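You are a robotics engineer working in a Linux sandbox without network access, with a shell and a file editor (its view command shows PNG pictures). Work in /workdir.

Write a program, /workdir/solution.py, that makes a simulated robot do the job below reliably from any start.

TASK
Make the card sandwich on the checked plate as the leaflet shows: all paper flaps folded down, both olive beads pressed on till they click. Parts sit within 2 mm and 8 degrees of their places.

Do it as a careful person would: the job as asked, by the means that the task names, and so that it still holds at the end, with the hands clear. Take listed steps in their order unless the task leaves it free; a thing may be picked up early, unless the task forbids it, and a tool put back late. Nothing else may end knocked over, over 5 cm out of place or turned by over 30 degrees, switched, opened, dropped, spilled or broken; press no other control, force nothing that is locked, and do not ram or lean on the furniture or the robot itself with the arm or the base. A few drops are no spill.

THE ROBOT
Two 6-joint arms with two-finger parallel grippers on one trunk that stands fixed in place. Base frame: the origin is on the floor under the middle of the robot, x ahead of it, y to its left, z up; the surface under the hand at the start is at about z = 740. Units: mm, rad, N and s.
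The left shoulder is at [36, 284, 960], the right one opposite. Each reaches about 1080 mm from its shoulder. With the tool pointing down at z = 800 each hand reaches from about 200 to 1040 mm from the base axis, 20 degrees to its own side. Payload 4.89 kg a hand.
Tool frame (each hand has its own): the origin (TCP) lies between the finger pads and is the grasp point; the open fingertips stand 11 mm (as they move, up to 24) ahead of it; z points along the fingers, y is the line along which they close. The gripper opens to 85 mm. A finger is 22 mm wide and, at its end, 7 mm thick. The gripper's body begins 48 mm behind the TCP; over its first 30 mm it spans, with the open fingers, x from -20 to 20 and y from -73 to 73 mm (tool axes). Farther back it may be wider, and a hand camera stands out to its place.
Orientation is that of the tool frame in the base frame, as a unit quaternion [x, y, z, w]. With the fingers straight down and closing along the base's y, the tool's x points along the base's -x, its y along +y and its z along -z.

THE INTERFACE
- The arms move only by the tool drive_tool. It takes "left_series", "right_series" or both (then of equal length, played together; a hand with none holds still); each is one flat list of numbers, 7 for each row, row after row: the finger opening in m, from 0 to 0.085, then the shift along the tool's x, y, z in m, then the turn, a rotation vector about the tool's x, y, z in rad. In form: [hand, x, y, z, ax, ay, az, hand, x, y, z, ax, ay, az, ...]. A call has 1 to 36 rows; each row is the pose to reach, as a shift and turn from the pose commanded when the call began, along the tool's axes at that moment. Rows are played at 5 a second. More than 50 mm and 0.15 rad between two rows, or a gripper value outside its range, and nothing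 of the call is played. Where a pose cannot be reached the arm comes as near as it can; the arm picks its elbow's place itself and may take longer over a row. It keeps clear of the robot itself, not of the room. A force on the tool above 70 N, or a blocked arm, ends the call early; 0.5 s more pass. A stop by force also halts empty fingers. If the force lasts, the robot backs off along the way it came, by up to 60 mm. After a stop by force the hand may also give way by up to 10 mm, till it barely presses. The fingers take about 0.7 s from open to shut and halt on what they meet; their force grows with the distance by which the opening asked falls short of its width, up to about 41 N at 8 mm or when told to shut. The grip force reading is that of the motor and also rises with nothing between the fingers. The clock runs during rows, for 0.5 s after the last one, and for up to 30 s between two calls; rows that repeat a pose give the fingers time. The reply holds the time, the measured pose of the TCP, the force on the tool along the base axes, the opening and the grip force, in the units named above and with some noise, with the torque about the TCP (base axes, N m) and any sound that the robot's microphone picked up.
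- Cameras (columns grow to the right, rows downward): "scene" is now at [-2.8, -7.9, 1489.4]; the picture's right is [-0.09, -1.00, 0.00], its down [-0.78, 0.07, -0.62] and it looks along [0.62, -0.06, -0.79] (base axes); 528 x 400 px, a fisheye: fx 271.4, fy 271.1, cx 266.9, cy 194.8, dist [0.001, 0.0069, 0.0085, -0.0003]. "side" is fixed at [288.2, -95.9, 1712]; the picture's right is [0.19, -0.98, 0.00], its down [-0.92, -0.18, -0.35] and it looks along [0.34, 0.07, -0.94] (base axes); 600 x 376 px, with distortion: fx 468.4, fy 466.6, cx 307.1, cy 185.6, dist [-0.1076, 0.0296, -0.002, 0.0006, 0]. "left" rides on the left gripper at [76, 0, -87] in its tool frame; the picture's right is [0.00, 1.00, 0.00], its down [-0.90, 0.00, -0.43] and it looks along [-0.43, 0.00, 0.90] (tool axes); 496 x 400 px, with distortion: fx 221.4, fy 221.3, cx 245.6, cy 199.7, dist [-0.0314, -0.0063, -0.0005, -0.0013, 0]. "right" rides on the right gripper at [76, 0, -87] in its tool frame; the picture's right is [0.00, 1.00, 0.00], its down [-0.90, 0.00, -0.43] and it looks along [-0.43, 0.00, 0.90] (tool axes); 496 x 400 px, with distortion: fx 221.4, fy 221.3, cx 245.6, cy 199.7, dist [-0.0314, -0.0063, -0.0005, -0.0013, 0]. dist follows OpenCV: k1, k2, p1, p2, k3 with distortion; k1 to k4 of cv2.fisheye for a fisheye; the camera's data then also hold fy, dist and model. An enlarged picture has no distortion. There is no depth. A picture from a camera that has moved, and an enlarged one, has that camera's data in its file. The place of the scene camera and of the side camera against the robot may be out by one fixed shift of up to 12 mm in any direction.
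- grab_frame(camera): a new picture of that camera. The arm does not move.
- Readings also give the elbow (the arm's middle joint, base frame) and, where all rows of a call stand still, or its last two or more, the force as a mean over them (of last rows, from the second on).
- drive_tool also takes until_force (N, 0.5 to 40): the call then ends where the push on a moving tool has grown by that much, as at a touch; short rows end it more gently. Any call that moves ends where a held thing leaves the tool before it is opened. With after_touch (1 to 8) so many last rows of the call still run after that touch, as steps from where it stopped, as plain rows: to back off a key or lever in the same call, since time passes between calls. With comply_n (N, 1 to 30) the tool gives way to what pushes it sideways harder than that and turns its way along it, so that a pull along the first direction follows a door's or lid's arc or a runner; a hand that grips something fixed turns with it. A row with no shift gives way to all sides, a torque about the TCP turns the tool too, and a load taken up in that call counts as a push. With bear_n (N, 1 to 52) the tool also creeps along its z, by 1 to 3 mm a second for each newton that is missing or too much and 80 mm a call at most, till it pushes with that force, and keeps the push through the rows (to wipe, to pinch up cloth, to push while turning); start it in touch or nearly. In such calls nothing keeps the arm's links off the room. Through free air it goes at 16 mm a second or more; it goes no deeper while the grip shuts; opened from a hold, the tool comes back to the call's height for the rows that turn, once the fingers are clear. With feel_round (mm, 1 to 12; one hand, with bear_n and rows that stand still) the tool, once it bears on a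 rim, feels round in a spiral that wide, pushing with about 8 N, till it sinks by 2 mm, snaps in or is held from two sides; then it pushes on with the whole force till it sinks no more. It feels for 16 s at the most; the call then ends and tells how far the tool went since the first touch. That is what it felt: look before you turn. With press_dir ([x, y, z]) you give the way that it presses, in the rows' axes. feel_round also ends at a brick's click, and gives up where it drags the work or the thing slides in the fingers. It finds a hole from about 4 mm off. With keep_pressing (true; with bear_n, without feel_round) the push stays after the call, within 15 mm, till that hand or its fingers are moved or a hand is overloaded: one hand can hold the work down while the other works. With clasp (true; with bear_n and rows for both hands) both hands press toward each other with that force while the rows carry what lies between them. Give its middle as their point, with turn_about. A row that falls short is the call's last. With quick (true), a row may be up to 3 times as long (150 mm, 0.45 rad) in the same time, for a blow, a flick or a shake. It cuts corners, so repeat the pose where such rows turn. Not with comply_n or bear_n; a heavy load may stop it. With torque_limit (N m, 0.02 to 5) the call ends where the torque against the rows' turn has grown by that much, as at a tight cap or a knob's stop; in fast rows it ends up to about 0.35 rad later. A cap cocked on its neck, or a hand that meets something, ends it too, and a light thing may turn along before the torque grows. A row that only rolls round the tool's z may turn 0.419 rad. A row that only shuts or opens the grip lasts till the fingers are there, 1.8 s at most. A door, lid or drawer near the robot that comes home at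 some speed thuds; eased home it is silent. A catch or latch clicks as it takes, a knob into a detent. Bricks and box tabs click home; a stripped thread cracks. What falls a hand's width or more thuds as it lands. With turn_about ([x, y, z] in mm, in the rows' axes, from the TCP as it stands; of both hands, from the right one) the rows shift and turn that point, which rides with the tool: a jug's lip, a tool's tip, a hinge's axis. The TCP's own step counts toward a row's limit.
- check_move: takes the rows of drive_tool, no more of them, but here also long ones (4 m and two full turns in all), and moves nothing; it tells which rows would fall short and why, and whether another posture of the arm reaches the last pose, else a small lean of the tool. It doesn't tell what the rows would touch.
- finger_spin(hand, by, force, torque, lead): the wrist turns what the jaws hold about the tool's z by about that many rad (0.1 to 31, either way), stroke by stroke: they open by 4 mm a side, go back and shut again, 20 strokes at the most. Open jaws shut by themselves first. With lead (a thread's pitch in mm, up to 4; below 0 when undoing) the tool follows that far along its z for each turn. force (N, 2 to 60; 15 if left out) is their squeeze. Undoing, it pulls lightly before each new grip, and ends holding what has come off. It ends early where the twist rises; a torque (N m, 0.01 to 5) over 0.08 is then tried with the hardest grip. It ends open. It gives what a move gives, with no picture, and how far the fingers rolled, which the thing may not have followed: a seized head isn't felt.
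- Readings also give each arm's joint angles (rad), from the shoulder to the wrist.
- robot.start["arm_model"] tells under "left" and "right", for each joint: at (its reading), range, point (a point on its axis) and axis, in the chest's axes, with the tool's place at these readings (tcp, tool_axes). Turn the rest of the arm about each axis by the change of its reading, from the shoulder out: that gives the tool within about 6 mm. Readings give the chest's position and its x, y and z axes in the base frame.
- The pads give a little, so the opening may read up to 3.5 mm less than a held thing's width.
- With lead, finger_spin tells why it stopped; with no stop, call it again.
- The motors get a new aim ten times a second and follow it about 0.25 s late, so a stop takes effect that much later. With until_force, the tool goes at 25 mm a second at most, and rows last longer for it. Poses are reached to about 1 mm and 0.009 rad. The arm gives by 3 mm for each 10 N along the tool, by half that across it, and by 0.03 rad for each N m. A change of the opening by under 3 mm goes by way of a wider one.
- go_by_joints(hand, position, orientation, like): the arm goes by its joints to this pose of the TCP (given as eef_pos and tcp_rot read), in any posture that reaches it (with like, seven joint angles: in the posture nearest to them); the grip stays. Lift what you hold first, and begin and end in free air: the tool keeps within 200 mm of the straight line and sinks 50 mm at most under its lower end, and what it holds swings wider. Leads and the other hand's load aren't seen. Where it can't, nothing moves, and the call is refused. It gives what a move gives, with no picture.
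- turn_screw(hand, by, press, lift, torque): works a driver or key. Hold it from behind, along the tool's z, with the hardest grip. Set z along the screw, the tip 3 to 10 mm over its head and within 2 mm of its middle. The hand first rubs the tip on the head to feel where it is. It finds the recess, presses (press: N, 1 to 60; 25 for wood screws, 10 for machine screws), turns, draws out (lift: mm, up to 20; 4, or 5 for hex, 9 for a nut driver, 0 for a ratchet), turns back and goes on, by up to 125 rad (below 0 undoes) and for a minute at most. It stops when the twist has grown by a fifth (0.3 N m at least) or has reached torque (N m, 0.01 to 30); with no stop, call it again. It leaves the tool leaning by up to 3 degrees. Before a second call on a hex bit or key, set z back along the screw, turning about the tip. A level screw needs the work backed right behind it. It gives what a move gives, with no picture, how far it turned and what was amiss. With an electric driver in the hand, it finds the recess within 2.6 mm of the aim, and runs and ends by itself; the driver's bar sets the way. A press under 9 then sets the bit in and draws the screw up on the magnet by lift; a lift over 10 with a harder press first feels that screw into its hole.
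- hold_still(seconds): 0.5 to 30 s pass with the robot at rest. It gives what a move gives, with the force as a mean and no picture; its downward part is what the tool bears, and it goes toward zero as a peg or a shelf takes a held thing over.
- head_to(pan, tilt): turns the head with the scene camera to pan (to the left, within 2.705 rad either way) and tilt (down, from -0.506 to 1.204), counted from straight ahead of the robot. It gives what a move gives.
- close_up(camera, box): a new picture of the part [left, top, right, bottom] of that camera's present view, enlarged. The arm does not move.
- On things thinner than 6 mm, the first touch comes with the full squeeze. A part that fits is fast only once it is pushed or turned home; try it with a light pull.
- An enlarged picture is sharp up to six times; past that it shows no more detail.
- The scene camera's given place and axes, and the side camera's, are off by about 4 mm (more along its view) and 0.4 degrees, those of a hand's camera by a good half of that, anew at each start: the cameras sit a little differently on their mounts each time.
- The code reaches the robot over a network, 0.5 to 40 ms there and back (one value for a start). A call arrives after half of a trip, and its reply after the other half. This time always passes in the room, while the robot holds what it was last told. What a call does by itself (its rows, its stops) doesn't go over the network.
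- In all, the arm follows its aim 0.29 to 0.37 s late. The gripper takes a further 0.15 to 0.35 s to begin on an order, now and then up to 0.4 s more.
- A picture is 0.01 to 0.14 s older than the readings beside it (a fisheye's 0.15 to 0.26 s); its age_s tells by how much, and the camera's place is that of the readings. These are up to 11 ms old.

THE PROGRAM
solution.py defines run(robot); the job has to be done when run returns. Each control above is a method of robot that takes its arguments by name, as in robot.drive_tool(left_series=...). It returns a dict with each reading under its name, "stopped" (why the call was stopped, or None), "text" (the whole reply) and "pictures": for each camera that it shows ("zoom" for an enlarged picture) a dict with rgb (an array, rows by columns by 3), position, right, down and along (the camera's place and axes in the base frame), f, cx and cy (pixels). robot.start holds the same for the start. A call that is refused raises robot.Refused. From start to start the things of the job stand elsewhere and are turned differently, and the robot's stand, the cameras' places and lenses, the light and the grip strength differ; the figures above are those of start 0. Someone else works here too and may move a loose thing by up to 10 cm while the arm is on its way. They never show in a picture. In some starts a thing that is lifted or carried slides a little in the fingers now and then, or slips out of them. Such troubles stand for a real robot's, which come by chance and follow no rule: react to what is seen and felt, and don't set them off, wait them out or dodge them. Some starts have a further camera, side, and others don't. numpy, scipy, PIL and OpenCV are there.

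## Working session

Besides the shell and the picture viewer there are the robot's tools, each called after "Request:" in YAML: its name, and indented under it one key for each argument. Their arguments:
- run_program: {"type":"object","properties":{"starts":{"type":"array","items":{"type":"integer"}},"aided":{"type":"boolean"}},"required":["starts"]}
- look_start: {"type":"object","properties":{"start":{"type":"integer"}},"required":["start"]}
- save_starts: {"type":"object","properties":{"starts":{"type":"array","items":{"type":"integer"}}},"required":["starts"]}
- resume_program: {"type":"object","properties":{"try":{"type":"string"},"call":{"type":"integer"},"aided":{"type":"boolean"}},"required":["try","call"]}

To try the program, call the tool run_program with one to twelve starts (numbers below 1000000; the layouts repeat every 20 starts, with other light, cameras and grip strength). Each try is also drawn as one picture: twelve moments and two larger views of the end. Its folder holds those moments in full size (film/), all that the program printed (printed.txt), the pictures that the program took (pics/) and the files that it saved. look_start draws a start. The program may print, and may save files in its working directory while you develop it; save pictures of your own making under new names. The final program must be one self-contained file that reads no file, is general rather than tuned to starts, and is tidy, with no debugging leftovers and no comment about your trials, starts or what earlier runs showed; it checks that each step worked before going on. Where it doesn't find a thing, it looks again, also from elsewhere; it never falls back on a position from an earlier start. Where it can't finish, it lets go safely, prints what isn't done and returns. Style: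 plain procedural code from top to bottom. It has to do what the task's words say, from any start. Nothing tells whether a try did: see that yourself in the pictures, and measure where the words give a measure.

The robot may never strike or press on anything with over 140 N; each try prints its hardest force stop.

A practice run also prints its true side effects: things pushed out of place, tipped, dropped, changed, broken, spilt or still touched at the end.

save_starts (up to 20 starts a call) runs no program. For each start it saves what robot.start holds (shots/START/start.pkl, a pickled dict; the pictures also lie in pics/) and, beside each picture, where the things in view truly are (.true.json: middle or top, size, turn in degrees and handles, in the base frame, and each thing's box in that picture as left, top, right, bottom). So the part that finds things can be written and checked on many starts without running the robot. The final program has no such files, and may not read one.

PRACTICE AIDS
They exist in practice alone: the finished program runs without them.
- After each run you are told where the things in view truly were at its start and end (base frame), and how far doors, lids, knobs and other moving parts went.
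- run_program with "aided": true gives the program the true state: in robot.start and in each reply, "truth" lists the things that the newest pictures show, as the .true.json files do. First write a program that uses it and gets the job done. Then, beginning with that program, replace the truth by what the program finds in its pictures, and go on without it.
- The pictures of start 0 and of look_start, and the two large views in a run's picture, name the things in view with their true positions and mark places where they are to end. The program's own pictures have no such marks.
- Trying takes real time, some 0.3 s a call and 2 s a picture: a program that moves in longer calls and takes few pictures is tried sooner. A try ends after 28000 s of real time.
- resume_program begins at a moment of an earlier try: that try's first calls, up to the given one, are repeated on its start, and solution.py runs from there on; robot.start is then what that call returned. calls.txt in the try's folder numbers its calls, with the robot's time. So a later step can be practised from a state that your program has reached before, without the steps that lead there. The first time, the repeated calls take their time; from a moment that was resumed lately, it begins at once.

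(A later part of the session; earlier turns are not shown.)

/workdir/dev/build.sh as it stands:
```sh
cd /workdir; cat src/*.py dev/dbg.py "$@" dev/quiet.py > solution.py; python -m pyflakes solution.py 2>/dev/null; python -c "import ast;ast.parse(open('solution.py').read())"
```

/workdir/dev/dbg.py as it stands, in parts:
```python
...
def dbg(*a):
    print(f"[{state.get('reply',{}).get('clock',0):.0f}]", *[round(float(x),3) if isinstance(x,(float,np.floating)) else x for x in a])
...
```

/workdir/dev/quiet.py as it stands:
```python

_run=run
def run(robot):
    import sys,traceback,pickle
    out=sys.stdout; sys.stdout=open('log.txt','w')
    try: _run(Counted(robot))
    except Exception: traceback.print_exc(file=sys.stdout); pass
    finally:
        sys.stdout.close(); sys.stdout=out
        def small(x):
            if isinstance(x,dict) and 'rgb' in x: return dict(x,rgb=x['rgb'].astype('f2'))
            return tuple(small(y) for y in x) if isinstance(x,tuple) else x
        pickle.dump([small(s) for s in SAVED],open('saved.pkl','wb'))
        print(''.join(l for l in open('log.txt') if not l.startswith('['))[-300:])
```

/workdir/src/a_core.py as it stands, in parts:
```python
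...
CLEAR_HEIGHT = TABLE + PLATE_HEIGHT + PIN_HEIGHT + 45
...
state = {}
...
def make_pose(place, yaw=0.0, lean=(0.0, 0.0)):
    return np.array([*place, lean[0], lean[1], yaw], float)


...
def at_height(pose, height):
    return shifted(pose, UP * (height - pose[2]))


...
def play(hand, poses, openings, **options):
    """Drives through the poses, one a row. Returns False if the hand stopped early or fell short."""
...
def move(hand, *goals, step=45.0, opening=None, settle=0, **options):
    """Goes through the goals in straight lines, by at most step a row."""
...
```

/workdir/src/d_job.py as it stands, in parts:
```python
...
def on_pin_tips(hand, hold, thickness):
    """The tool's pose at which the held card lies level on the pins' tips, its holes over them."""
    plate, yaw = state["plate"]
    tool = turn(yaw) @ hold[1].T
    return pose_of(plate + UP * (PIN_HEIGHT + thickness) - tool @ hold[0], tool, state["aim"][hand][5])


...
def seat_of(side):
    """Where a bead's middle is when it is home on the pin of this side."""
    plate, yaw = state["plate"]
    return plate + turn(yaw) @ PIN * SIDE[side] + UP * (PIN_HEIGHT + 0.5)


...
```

Request:
resume_program:
  try: "025_start46"
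  call: 333

```text
start 46: the program ran to its end; ended at 665 s after 93 calls; force stops 0; side effects: none; picture: runs/026_start46/film.png
truly, at the start (base frame, mm): pale bread tile middle [657.0, 115.0, 767.0], turned -90.0 degrees; punched lettuce card middle [833.0, -265.0, 766.0], turned -86.0 degrees; punched ham card middle [833.0, 195.0, 766.0], turned -96.0 degrees; punched cheese card middle [833.0, -160.0, 766.0], turned -82.0 degrees; punched onion card middle [745.0, -265.0, 766.0], turned -93.0 degrees; dark bread tile middle [657.0, -185.0, 767.0], turned -90.0 degrees; punched bacon card middle [745.0, 90.0, 766.0], turned -86.0 degrees; punched tomato card middle [833.0, 90.0, 766.0], turned -96.0 degrees; punched egg card middle [745.0, 195.0, 766.0], turned -82.0 degrees; seeded bread tile middle [745.0, -160.0, 767.0], turned -90.0 degrees; olive bead middle [573.0, -148.0, 750.0], turned -47.0 degrees; olive bead middle [659.0, 193.0, 762.0], turned 49.0 degrees; pale bread tile near flap middle [624.0, 115.0, 775.0], turned to 60.0 degrees (shut 180.0, open 0.0); pale bread tile left flap middle [657.0, 146.0, 775.0], turned to 70.0 degrees (shut 180.0, open 0.0); pale bread tile right flap middle [657.0, 85.0, 775.0], turned to 67.0 degrees (shut 180.0, open 0.0); pale bread tile far flap middle [689.0, 115.0, 775.0], turned to 64.0 degrees (shut 180.0, open 0.0)
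truly, at the end (base frame, mm): pale bread tile middle [715.0, -35.0, 769.0], turned -90.0 degrees; punched lettuce card middle [715.0, -35.0, 774.0], turned -90.0 degrees; punched ham card middle [715.0, -35.0, 777.0], turned -90.0 degrees; punched cheese card middle [716.0, -35.0, 780.0], turned -90.0 degrees; punched onion card middle [716.0, -35.0, 783.0], turned -90.0 degrees; dark bread tile middle [716.0, -35.0, 788.0], turned -90.0 degrees; punched bacon card middle [715.0, -35.0, 793.0], turned -89.0 degrees; punched tomato card middle [715.0, -35.0, 796.0], turned -89.0 degrees; punched egg card middle [716.0, -35.0, 799.0], turned -90.0 degrees; seeded bread tile middle [715.0, -36.0, 804.0], turned -90.0 degrees; olive bead middle [704.0, -24.0, 819.0], turned -92.0 degrees; olive bead middle [726.0, -46.0, 819.0], turned 166.0 degrees; blue napkin middle [744.0, -507.0, 764.0], its own corners [[799.0, -451.0, 779.0], [735.0, -461.0, 753.0], [692.0, -610.0, 773.0], [822.0, -535.0, 754.0]], 25% lying open; yellow napkin middle [830.0, 441.0, 763.0], its own corners [[783.0, 455.0, 740.0], [753.0, 406.0, 792.0], [930.0, 419.0, 768.0], [871.0, 405.0, 740.0]], 20% lying open
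truly, parts that move: pale bread tile near flap turns from 180 (shut) to 0 (open) degrees: 60 at the start, 60 to 180 on the way, 180 at the end; pale bread tile left flap turns from 180 (shut) to 0 (open) degrees: 70 at the start, 69.9 to 180 on the way, 180 at the end; pale bread tile right flap turns from 180 (shut) to 0 (open) degrees: 67 at the start, 67 to 180 on the way, 180 at the end; pale bread tile far flap turns from 180 (shut) to 0 (open) degrees: 64 at the start, 64 to 180 on the way, 180 at the end; dark bread tile right flap turns from 180 (shut) to 0 (open) degrees: 67 at the start, 66.9 to 180 on the way, 180 at the end; dark bread tile near flap turns from 180 (shut) to 0 (open) degrees: 60 at the start, 60 to 180 on the way, 180 at the end; dark bread tile far flap turns from 180 (shut) to 0 (open) degrees: 64 at the start, 64 to 180 on the way, 180 at the end; dark bread tile left flap turns from 180 (shut) to 0 (open) degrees: 70 at the start, 69.8 to 180 on the way, 180 at the end
```

```bash
cd /workdir; grep -E "blob|bead|grip |stopped|heard" runs/026_start46/log.txt | sed 's/(.* hand).*//' | cut -c1-150
```

```text
[533] blob [645.13 156.15 765.28] [643.94 156.25 764.03] 0.012 [0, 0]
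[533] bead [644.23 156.27 762.05   0.05   0.06  -1.  ] 0.165 0.017
[547] grip l [643.9 156.4 780. ] [  0.   -0.  -88.7] tip 755.7 F [0.1, 0.3, 0.9] op 15.4 29.1  []
[559]   call {'until_force': 3} l [530.2  19.7 762.5] [-57.01   0.13  89.91] tip 738.2 F [0.3, 0.1, 0.1] op 15.4 28.9 stopped in row 13 
[571] blob [530.37   5.01 747.78] [530.46  14.46 749.05] 0.039 [9, 0]
[571] bead [531.13  13.71 747.57  -0.02  -1.03   0.04] 0.198 0.045
[586] grip l [531.5  14.  765.7] [-0.08  0.08 89.03] tip 741.4 F [1.1, 0.0, -0.3] op 15.2 28.2  []
[597]   call {'until_force': 3} l [530.2 -75.3 765.8] [  0.    -0.32 -89.76] tip 741.5 F [-0.1, 0.2, 0.8] op 15.2 27.7 stopped in row 16 
[610] blob [530.37 -74.99 747.78] [530.26 -75.75 750.03] 0.118 [7, 0]
[610] bead [531.02 -75.07 748.43  -0.05   0.99   0.1 ] 0.192 0.104
[623] grip r [530.4 -67.8 767.8] [-29.88  -1.65 -87.15] tip 743.5 F [-0.1, 0.1, 0.8] op 15.5 29.5  []
[643] blob [726.13 -46.11 818.78] [726.36 -46.17 823.88] 0.117 [35, 35]
[653] grip r [725.8 -46.4 840.2] [  0.26   0.02 -45.18] tip 815.9 F [-0.6, -0.2, 0.2] op 15.7 28.2  []
[654]   call {} r [726.  -46.1 838.7] [  0.19   0.17 -45.13] tip 814.4 F [0.9, 0.8, 3.5] op 15.7 28.9  ['heard: snap']
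[654] press r [726.  -46.1 838.7] [  0.19   0.17 -45.13] tip 814.4 F [0.9, 0.8, 3.5] op 15.7 28.9  ['heard: snap']
[662] blob [726.38 -46.2  820.69] [726.49 -46.29 822.13] 0.082 [34, 34]
```

```bash
cd /workdir/dev; cat > drop.py <<'E'

_thread=thread_card; _lay=lay_card; _put=put_bead; _start=start_on_pin; DROP={'on':False,'n':0}
def drop(hand,b):
    if not DROP['on']: return
    DROP['on']=False; DROP['n']+=1
    rng=np.random.default_rng(int(abs(state['fix']['left'][0])*1e5+DROP['n']))
    a=state['aim'][hand]; f=rng.uniform(0.1,1)
    move(hand,at_height(a,CLEAR_HEIGHT),at_height(a+(b-a)*f,CLEAR_HEIGHT),step=25)
    o=state['opening'][hand]; play(hand,[state['aim'][hand]]*5,[o+16]*3+[o]*2)
    dbg('DROP',f,state['aim'][hand][:3],state['robot'].n); state['fell']=True
    return True
def thread_card(hand,hold,thickness,top):
    return not drop(hand,on_pin_tips(hand,hold,thickness)) and _thread(hand,hold,thickness,top)
def start_on_pin(hand,side,middle,rotation):
    drop(hand,make_pose(seat_of(side),state['aim'][hand][5])); return _start(hand,side,middle,rotation)
def lay_card(name,top): DROP['on']=True; return _lay(name,top)
def put_bead(side): DROP['on']=True; return _put(side)
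E
sh build.sh dev/drop.py
```

```text
(no output)
```

Request:
run_program:
  starts: [0,2,3,7]
  aided: true

```text
start 0: the program ran to its end; ended at 1542 s after 1187 calls; force stops 0; side effects: none; picture: runs/027_start0/film.png
truly, at the start (base frame, mm): pale bread tile middle [557.0, 115.0, 767.0], turned -90.0 degrees; punched lettuce card middle [733.0, -265.0, 766.0], turned -86.0 degrees; punched ham card middle [733.0, 195.0, 766.0], turned -96.0 degrees; punched cheese card middle [733.0, -160.0, 766.0], turned -82.0 degrees; punched onion card middle [645.0, -265.0, 766.0], turned -93.0 degrees; dark bread tile middle [557.0, -185.0, 767.0], turned -90.0 degrees; punched bacon card middle [645.0, 90.0, 766.0], turned -86.0 degrees; punched tomato card middle [733.0, 90.0, 766.0], turned -96.0 degrees; punched egg card middle [645.0, 195.0, 766.0], turned -82.0 degrees; seeded bread tile middle [645.0, -160.0, 767.0], turned -90.0 degrees; olive bead middle [626.0, 281.0, 750.0], turned 24.0 degrees; olive bead middle [487.0, -132.0, 750.0], turned 170.0 degrees; dark bread tile right flap middle [557.0, -216.0, 775.0], turned to 67.0 degrees (shut 180.0, open 0.0); dark bread tile near flap middle [524.0, -185.0, 775.0], turned to 60.0 degrees (shut 180.0, open 0.0); dark bread tile far flap middle [590.0, -185.0, 775.0], turned to 64.0 degrees (shut 180.0, open 0.0); dark bread tile left flap middle [557.0, -154.0, 775.0], turned to 70.0 degrees (shut 180.0, open 0.0)
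truly, at the end (base frame, mm): pale bread tile middle [615.0, -32.0, 769.0], turned -89.0 degrees; punched lettuce card middle [615.0, -33.0, 774.0], turned -89.0 degrees; punched ham card middle [615.0, -33.0, 777.0], turned -90.0 degrees; punched cheese card middle [615.0, -33.0, 780.0], turned -90.0 degrees; punched onion card middle [615.0, -33.0, 783.0], turned -90.0 degrees; dark bread tile middle [615.0, -33.0, 788.0], turned -90.0 degrees; punched bacon card middle [615.0, -33.0, 793.0], turned -90.0 degrees; punched tomato card middle [615.0, -33.0, 796.0], turned -90.0 degrees; punched egg card middle [615.0, -33.0, 799.0], turned -90.0 degrees; seeded bread tile middle [615.0, -32.0, 804.0], turned -89.0 degrees; olive bead middle [604.0, -22.0, 819.0], turned -22.0 degrees; olive bead middle [626.0, -43.0, 819.0], turned -16.0 degrees; blue napkin middle [644.0, -507.0, 764.0], its own corners [[699.0, -451.0, 779.0], [635.0, -461.0, 753.0], [592.0, -610.0, 773.0], [722.0, -535.0, 754.0]], 25% lying open; yellow napkin middle [730.0, 441.0, 763.0], its own corners [[683.0, 455.0, 740.0], [653.0, 406.0, 792.0], [830.0, 419.0, 768.0], [771.0, 405.0, 740.0]], 20% lying open; dark bread tile right flap middle [615.0, -57.0, 791.0], turned to 180.0 degrees (shut 180.0, open 0.0)
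truly, parts that move: dark bread tile right flap turns from 180 (shut) to 0 (open) degrees: 67 at the start, 66.7 to 180 on the way, 180 at the end; dark bread tile near flap turns from 180 (shut) to 0 (open) degrees: 60 at the start, 60 to 180 on the way, 180 at the end; dark bread tile far flap turns from 180 (shut) to 0 (open) degrees: 64 at the start, 64 to 180 on the way, 180 at the end; dark bread tile left flap turns from 180 (shut) to 0 (open) degrees: 70 at the start, 69.4 to 180 on the way, 180 at the end; pale bread tile right flap turns from 180 (shut) to 0 (open) degrees: 67 at the start, 67 to 180 on the way, 180 at the end; pale bread tile near flap turns from 180 (shut) to 0 (open) degrees: 60 at the start, 60 to 180 on the way, 180 at the end; pale bread tile far flap turns from 180 (shut) to 0 (open) degrees: 64 at the start, 64 to 180 on the way, 180 at the end; pale bread tile left flap turns from 180 (shut) to 0 (open) degrees: 70 at the start, 69.9 to 180 on the way, 180 at the end

start 2: the program ran to its end; ended at 447 s after 342 calls; force stops 0; side effects: none; picture: runs/027_start2/film.png
truly, at the start (base frame, mm): pale bread tile middle [657.0, 65.0, 767.0], turned -90.0 degrees; punched lettuce card middle [833.0, -315.0, 766.0], turned -86.0 degrees; punched ham card middle [833.0, 145.0, 766.0], turned -96.0 degrees; punched cheese card middle [833.0, -210.0, 766.0], turned -82.0 degrees; punched onion card middle [745.0, -315.0, 766.0], turned -93.0 degrees; dark bread tile middle [657.0, -235.0, 767.0], turned -90.0 degrees; punched bacon card middle [745.0, 40.0, 766.0], turned -86.0 degrees; punched tomato card middle [833.0, 40.0, 766.0], turned -96.0 degrees; punched egg card middle [745.0, 145.0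, 766.0], turned -82.0 degrees; seeded bread tile middle [745.0, -210.0, 767.0], turned -90.0 degrees; olive bead middle [888.0, 67.0, 750.0], turned 56.0 degrees; olive bead middle [807.0, -71.0, 762.0], turned 54.0 degrees; dark bread tile near flap middle [624.0, -235.0, 775.0], turned to 60.0 degrees (shut 180.0, open 0.0); dark bread tile right flap middle [657.0, -266.0, 775.0], turned to 67.0 degrees (shut 180.0, open 0.0); pale bread tile near flap middle [624.0, 65.0, 775.0], turned to 60.0 degrees (shut 180.0, open 0.0); pale bread tile left flap middle [657.0, 95.0, 775.0], turned to 70.0 degrees (shut 180.0, open 0.0)
truly, at the end (base frame, mm): pale bread tile middle [715.0, -84.0, 769.0], turned -90.0 degrees; punched lettuce card middle [715.0, -85.0, 774.0], turned -91.0 degrees; punched ham card middle [715.0, -84.0, 777.0], turned -90.0 degrees; punched cheese card middle [733.0, -112.0, 790.0], turned -98.0 degrees; punched onion card middle [745.0, -315.0, 766.0], turned -93.0 degrees; dark bread tile middle [657.0, -235.0, 767.0], turned -90.0 degrees; punched bacon card middle [762.0, 40.0, 766.0], turned -81.0 degrees; punched tomato card middle [833.0, 40.0, 766.0], turned -96.0 degrees; punched egg card middle [745.0, 145.0, 766.0], turned -82.0 degrees; seeded bread tile middle [745.0, -210.0, 767.0], turned -91.0 degrees; olive bead middle [888.0, 67.0, 750.0], turned 56.0 degrees; olive bead middle [807.0, -71.0, 762.0], turned 54.0 degrees; dark bread tile near flap middle [624.0, -235.0, 775.0], turned to 60.1 degrees (shut 180.0, open 0.0); dark bread tile right flap middle [657.0, -266.0, 775.0], turned to 66.9 degrees (shut 180.0, open 0.0); dark bread tile left flap middle [657.0, -204.0, 775.0], turned to 69.8 degrees (shut 180.0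, open 0.0); dark bread tile far flap middle [689.0, -235.0, 775.0], turned to 64.0 degrees (shut 180.0, open 0.0)
truly, parts that move: dark bread tile near flap turns from 180 (shut) to 0 (open) degrees: 60 at the start, 60 to 60.1 on the way, 60.1 at the end; dark bread tile right flap turns from 180 (shut) to 0 (open) degrees: 67 at the start, 66.9 to 67 on the way, 66.9 at the end; pale bread tile near flap turns from 180 (shut) to 0 (open) degrees: 60 at the start, 60 to 180 on the way, 180 at the end; pale bread tile left flap turns from 180 (shut) to 0 (open) degrees: 70 at the start, 69.9 to 180 on the way, 180 at the end; dark bread tile left flap turns from 180 (shut) to 0 (open) degrees: 70 at the start, 69.8 to 70 on the way, 69.8 at the end; dark bread tile far flap turns from 180 (shut) to 0 (open) degrees: 64 at the start, 64 to 64 on the way, 64 at the end; pale bread tile right flap turns from 180 (shut) to 0 (open) degrees: 67 at the start, 66.9 to 180 on the way, 180 at the end; pale bread tile far flap turns from 180 (shut) to 0 (open) degrees: 64 at the start, 64 to 180 on the way, 180 at the end
Stopped: the cheese was not found. Not done: cheese, onion, dark bread, bacon, tomato, egg, seeded bread, dark bread flaps, left bead, right bead.

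start 3: the program ran to its end; ended at 426 s after 335 calls; force stops 0; side effects: none; picture: runs/027_start3/film.png
truly, at the start (base frame, mm): pale bread tile middle [507.0, 215.0, 767.0], turned -90.0 degrees; punched lettuce card middle [683.0, -165.0, 766.0], turned -86.0 degrees; punched ham card middle [683.0, 295.0, 766.0], turned -96.0 degrees; punched cheese card middle [683.0, -60.0, 766.0], turned -82.0 degrees; punched onion card middle [595.0, -165.0, 766.0], turned -93.0 degrees; dark bread tile middle [507.0, -85.0, 767.0], turned -90.0 degrees; punched bacon card middle [595.0, 190.0, 766.0], turned -86.0 degrees; punched tomato card middle [683.0, 190.0, 766.0], turned -96.0 degrees; punched egg card middle [595.0, 295.0, 766.0], turned -82.0 degrees; seeded bread tile middle [595.0, -60.0, 767.0], turned -90.0 degrees; olive bead middle [428.0, -31.0, 750.0], turned -145.0 degrees; olive bead middle [763.0, 352.0, 750.0], turned -122.0 degrees; dark bread tile right flap middle [507.0, -116.0, 775.0], turned to 67.0 degrees (shut 180.0, open 0.0); yellow napkin middle [681.0, 540.0, 763.0], its own corners [[633.0, 555.0, 740.0], [603.0, 506.0, 792.0], [780.0, 519.0, 768.0], [721.0, 505.0, 740.0]], 20% lying open; dark bread tile far flap middle [539.0, -85.0, 775.0], turned to 64.0 degrees (shut 180.0, open 0.0); dark bread tile near flap middle [474.0, -85.0, 775.0], turned to 60.0 degrees (shut 180.0, open 0.0)
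truly, at the end (base frame, mm): pale bread tile middle [564.0, 66.0, 769.0], turned -90.0 degrees; punched lettuce card middle [565.0, 65.0, 774.0], turned -90.0 degrees; punched ham card middle [565.0, 66.0, 777.0], turned -90.0 degrees; punched cheese card middle [574.0, 47.0, 805.0], turned -98.0 degrees; punched onion card middle [595.0, -165.0, 766.0], turned -93.0 degrees; dark bread tile middle [507.0, -85.0, 767.0], turned -90.0 degrees; punched bacon card middle [595.0, 190.0, 766.0], turned -86.0 degrees; punched tomato card middle [683.0, 190.0, 766.0], turned -96.0 degrees; punched egg card middle [595.0, 295.0, 766.0], turned -82.0 degrees; seeded bread tile middle [595.0, -60.0, 767.0], turned -90.0 degrees; olive bead middle [428.0, -31.0, 750.0], turned -145.0 degrees; olive bead middle [763.0, 352.0, 750.0], turned -122.0 degrees; blue napkin middle [594.0, -408.0, 764.0], its own corners [[649.0, -351.0, 779.0], [585.0, -361.0, 753.0], [542.0, -510.0, 773.0], [672.0, -435.0, 754.0]], 25% lying open; yellow napkin middle [681.0, 540.0, 763.0], its own corners [[633.0, 555.0, 740.0], [603.0, 506.0, 792.0], [780.0, 519.0, 768.0], [721.0, 505.0, 740.0]], 20% lying open; dark bread tile right flap middle [507.0, -116.0, 775.0], turned to 66.9 degrees (shut 180.0, open 0.0); dark bread tile near flap middle [474.0, -85.0, 775.0], turned to 60.2 degrees (shut 180.0, open 0.0)
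truly, parts that move: dark bread tile right flap turns from 180 (shut) to 0 (open) degrees: 67 at the start, 66.9 to 67 on the way, 66.9 at the end; dark bread tile far flap turns from 180 (shut) to 0 (open) degrees: 64 at the start, 64 to 64 on the way, 64 at the end; dark bread tile near flap turns from 180 (shut) to 0 (open) degrees: 60 at the start, 60 to 60.2 on the way, 60.2 at the end; pale bread tile left flap turns from 180 (shut) to 0 (open) degrees: 70 at the start, 69.9 to 180 on the way, 180 at the end; pale bread tile near flap turns from 180 (shut) to 0 (open) degrees: 60 at the start, 60 to 180 on the way, 180 at the end; pale bread tile far flap turns from 180 (shut) to 0 (open) degrees: 64 at the start, 64 to 180 on the way, 180 at the end; dark bread tile left flap turns from 180 (shut) to 0 (open) degrees: 70 at the start, 69.8 to 70 on the way, 69.8 at the end; pale bread tile right flap turns from 180 (shut) to 0 (open) degrees: 67 at the start, 67 to 180 on the way, 180 at the end
Stopped: the cheese was not found. Not done: cheese, onion, dark bread, bacon, tomato, egg, seeded bread, dark bread flaps, left bead, right bead.

start 7: the program ran to its end; ended at 239 s after 199 calls; force stops 0; side effects: none; picture: runs/027_start7/film.png
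truly, at the start (base frame, mm): pale bread tile middle [557.0, 15.0, 767.0], turned -90.0 degrees; punched lettuce card middle [733.0, -365.0, 766.0], turned -86.0 degrees; punched ham card middle [733.0, 95.0, 766.0], turned -96.0 degrees; punched cheese card middle [733.0, -260.0, 766.0], turned -82.0 degrees; punched onion card middle [645.0, -365.0, 766.0], turned -93.0 degrees; dark bread tile middle [557.0, -285.0, 767.0], turned -90.0 degrees; punched bacon card middle [645.0, -10.0, 766.0], turned -86.0 degrees; punched tomato card middle [733.0, -10.0, 766.0], turned -96.0 degrees; punched egg card middle [645.0, 95.0, 766.0], turned -82.0 degrees; seeded bread tile middle [645.0, -260.0, 767.0], turned -90.0 degrees; olive bead middle [789.0, -185.0, 750.0], turned -112.0 degrees; olive bead middle [567.0, 81.0, 762.0], turned 97.0 degrees; dark bread tile right flap middle [557.0, -316.0, 775.0], turned to 67.0 degrees (shut 180.0, open 0.0); dark bread tile far flap middle [590.0, -285.0, 775.0], turned to 64.0 degrees (shut 180.0, open 0.0); dark bread tile left flap middle [557.0, -254.0, 775.0], turned to 70.0 degrees (shut 180.0, open 0.0); dark bread tile near flap middle [524.0, -285.0, 775.0], turned to 60.0 degrees (shut 180.0, open 0.0)
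truly, at the end (base frame, mm): pale bread tile middle [594.0, -100.0, 788.0], turned -86.0 degrees; punched lettuce card middle [733.0, -365.0, 766.0], turned -86.0 degrees; punched ham card middle [733.0, 95.0, 766.0], turned -96.0 degrees; punched cheese card middle [733.0, -260.0, 766.0], turned -82.0 degrees; punched onion card middle [645.0, -365.0, 766.0], turned -93.0 degrees; dark bread tile middle [557.0, -285.0, 767.0], turned -90.0 degrees; punched bacon card middle [645.0, -10.0, 766.0], turned -86.0 degrees; punched tomato card middle [733.0, -10.0, 766.0], turned -96.0 degrees; punched egg card middle [645.0, 95.0, 766.0], turned -82.0 degrees; seeded bread tile middle [645.0, -260.0, 767.0], turned -90.0 degrees; olive bead middle [789.0, -185.0, 750.0], turned -112.0 degrees; olive bead middle [567.0, 81.0, 762.0], turned 97.0 degrees; dark bread tile right flap middle [557.0, -316.0, 775.0], turned to 67.0 degrees (shut 180.0, open 0.0); dark bread tile near flap middle [524.0, -285.0, 775.0], turned to 60.0 degrees (shut 180.0, open 0.0); dark bread tile far flap middle [590.0, -285.0, 775.0], turned to 64.0 degrees (shut 180.0, open 0.0); dark bread tile left flap middle [557.0, -254.0, 775.0], turned to 70.0 degrees (shut 180.0, open 0.0)
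truly, parts that move: dark bread tile right flap turns from 180 (shut) to 0 (open) degrees: 67 at the start, 67 to 67 on the way, 67 at the end; dark bread tile far flap turns from 180 (shut) to 0 (open) degrees: 64 at the start, 64 to 64 on the way, 64 at the end; dark bread tile left flap turns from 180 (shut) to 0 (open) degrees: 70 at the start, 70 to 70 on the way, 70 at the end; dark bread tile near flap turns from 180 (shut) to 0 (open) degrees: 60 at the start, 60 to 60 on the way, 60 at the end; pale bread tile right flap turns from 180 (shut) to 0 (open) degrees: 67 at the start, 67 to 67 on the way, 67 at the end; pale bread tile near flap turns from 180 (shut) to 0 (open) degrees: 60 at the start, 60 to 92.1 on the way, 92 at the end; pale bread tile far flap turns from 180 (shut) to 0 (open) degrees: 64 at the start, 64 to 95.7 on the way, 95.6 at the end; pale bread tile left flap turns from 180 (shut) to 0 (open) degrees: 70 at the start, 70 to 87.1 on the way, 87.1 at the end
Stopped: the pale bread was not found. Not done: pale bread, lettuce, ham, cheese, onion, dark bread, bacon, tomato, egg, seeded bread, pale bread flaps, dark bread flaps, left bead, right bead.
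```

```bash
cd /workdir; python dev/sum3.py 027 420 | sed 's/H\[[-01 |]*\]/H/g'
```

```text
## 027_start0
pale bread: DROP[602 1 863] 64 False 0.744 | [608 10 771] | [557 -185 770] | [733 195 768] | [557 -185 770] | [607 10 772] | [607 10 772]LFalse | [557 -185 770] | [607 10 772] | [733 195 767] | [607 10 771] | [607 10 771] | [557 -185 770] | [733 195 767] | [607 10 772] S4@765.4 grip766.4/61 16 H H True 0.062
lettuce: DROP[662 -127 863] 245 False 0.662 | [645 -160 770]LFalse | NoneLFalse | [662 -126 771]L[-27 0] grip758.4/58 28 H[-22 0 7|-15 0] | [662 -116 769]L[-20 -9] S4@763.8 grip764.8/52 4 | [660 -119 767]L[-18 -5] S4@779.0 S4@777.1 S4@763.7 grip765.2/63 32 H[-2 0 -1|0 -9] H H S4@811.8 True 0.05
ham: DROP[642 14 864] 371 False 1.124 | [644 17 770]L[-16 8] S4@762.8 grip764.4/66 40 H H S4@816.5 H S4@816.3 H S4@816.5 H S4@816.6 H S4@816.5 S3@763.7 False 1.124 | [643 16 771]L[-16 8] S4@763.5 grip765.2/66 39 H H S4@816.6 H S4@816.6 H S4@816.6 H S4@816.6 H S4@816.5 S3@764.5 False 1.178 | [644 17 770]L[-15 8] S4@762.8 grip763.8/66 40 H H True 0.033
cheese: DROP[680 -103 864] 514 False 0.744 | [686 -101 767]L[-12 19] S4@768.8 S4@766.5 S4@759.1 S4@772.8 | [686 -101 767]L[-12 18] S4@764.6 grip764.6/44 0 | [688 -101 763]L[-3 18] S4@762.0 S4@754.6 grip754.9/54 36 H H True 0.058
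onion: DROP[628 -114 863] 613 False 1.812 | [628 -111 771] S4@775.0 S4@770.0 grip760.1/56 33 H[-1 -1 0|0 2] H True 0.051
dark bread: DROP[578 -143 863] 668 False 0.581 | [578 -141 764]L[-13 0] S4@764.7 S4@762.5 S4@754.8 grip754.6/61 16 H H True 0.046
bacon: DROP[638 49 864] 739 False 0.468 | [637 49 768] S4@766.0 grip766.5/66 36 H H True 0.058
tomato: DROP[631 -21 863] 781 False 0.475 | [616 -37 795]L[5 -6] | [654 -148 770] | [643 -14 796]L[-2 18] S4@790.3 grip791.7/52 12 H[-11 -5 -2|50 0] | [672 -10 769]L[-7 14] S4@764.0 grip764.5/58 34 H H S4@818.0 H S4@817.9 H S4@817.9 H S4@817.5 H S4@817.7 S3@780.6 False 0.448 | [674 -8 769]L[-13 26] S4@759.8 grip760.2/58 40 H[-2 0 0|-1 0] H True 0.056
egg: DROP[643 166 863] 928 False 0.953 | [644 164 764]L[17 0] gone | NoneLFalse | [654 -148 770] | [689 130 755] S4@752.3 grip752.5/62 34 H H True 0.069
seeded bread: DROP[632 -84 863] 1011 False 0.929 | [632 -92 779]L[43 2] grip765.3/61 37 H H True 0.04
bead left: DROP[534 -88 863] 1053 grip743.4/16 38  snap  snap
bead right: DROP[580 -66 864] 1128 grip754.4/16 38 S3@742.0 grip742.8/16 41 grip815.8/16 41  snap  snap
## 027_start2
pale bread: DROP[672 23 864] 64 False 0.816 | [671 23 765]L[19 -4] S4@757.4 grip757.3/61 14 H H True 0.055
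lettuce: DROP[788 -228 864] 121 False 0.66 | [789 -229 772] grip761.0/69 24 H[0 0 0|1 4] H True 0.037
ham: DROP[797 78 864] 163 False 1.196 | [797 78 763]L[-9 -12] S4@760.0 grip762.2/70 28 H[-1 0 -4|-1 0] H S4@815.4 H[0 0 2|0 1] True 0.02
cheese: DROP[739 -109 864] 212 False 0.699 | NoneLFalse | [841 410 808]LFalse | [828 397 771]LFalse | NoneLFalse | [843 407 807]LFalse | NoneLFalse | [826 400 772]LFalse | [827 377 761]LFalse | [843 408 807]LFalse | NoneLFalse | NoneLFalse | NoneLFalse | [819 382 776]LFalse | NoneLFalse
## 027_start3
pale bread: DROP[546 117 863] 64 False 0.84 | [545 118 771] S4@765.6 grip765.9/61 18 H H True 0.046
lettuce: DROP[585 25 864] 121 False 0.646 | [587 19 772]L[11 1] S4@767.7 grip767.7/60 30 H H S4@813.7 True 0.061
ham: DROP[611 152 863] 164 False 1.177 | [616 151 767]L[22 1] S4@758.4 grip759.9/66 34 H H S4@808.4 True 0.021
cheese: DROP[578 52 863] 207 False 0.692 | NoneLFalse | [678 547 771]LFalse | [678 547 771]LFalse | [692 559 811]LFalse | [681 543 782]LFalse | NoneLFalse | [690 560 809]LFalse | [681 543 782]LFalse | NoneLFalse | NoneLFalse | NoneLFalse | [678 547 771]LFalse | NoneLFalse | [681 543 783]LFalse
## 027_start7
pale bread: DROP[607 -119 864] 64 False 0.749 | NoneLFalse | [557 -285 769] | [557 -285 769] | NoneLFalse | NoneLFalse | [733 95 766] | NoneLFalse | [557 -285 769] | NoneLFalse | [844 -273 789]LFalse | [557 -285 769] | NoneLFalse | NoneLFalse | NoneLFalse
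```

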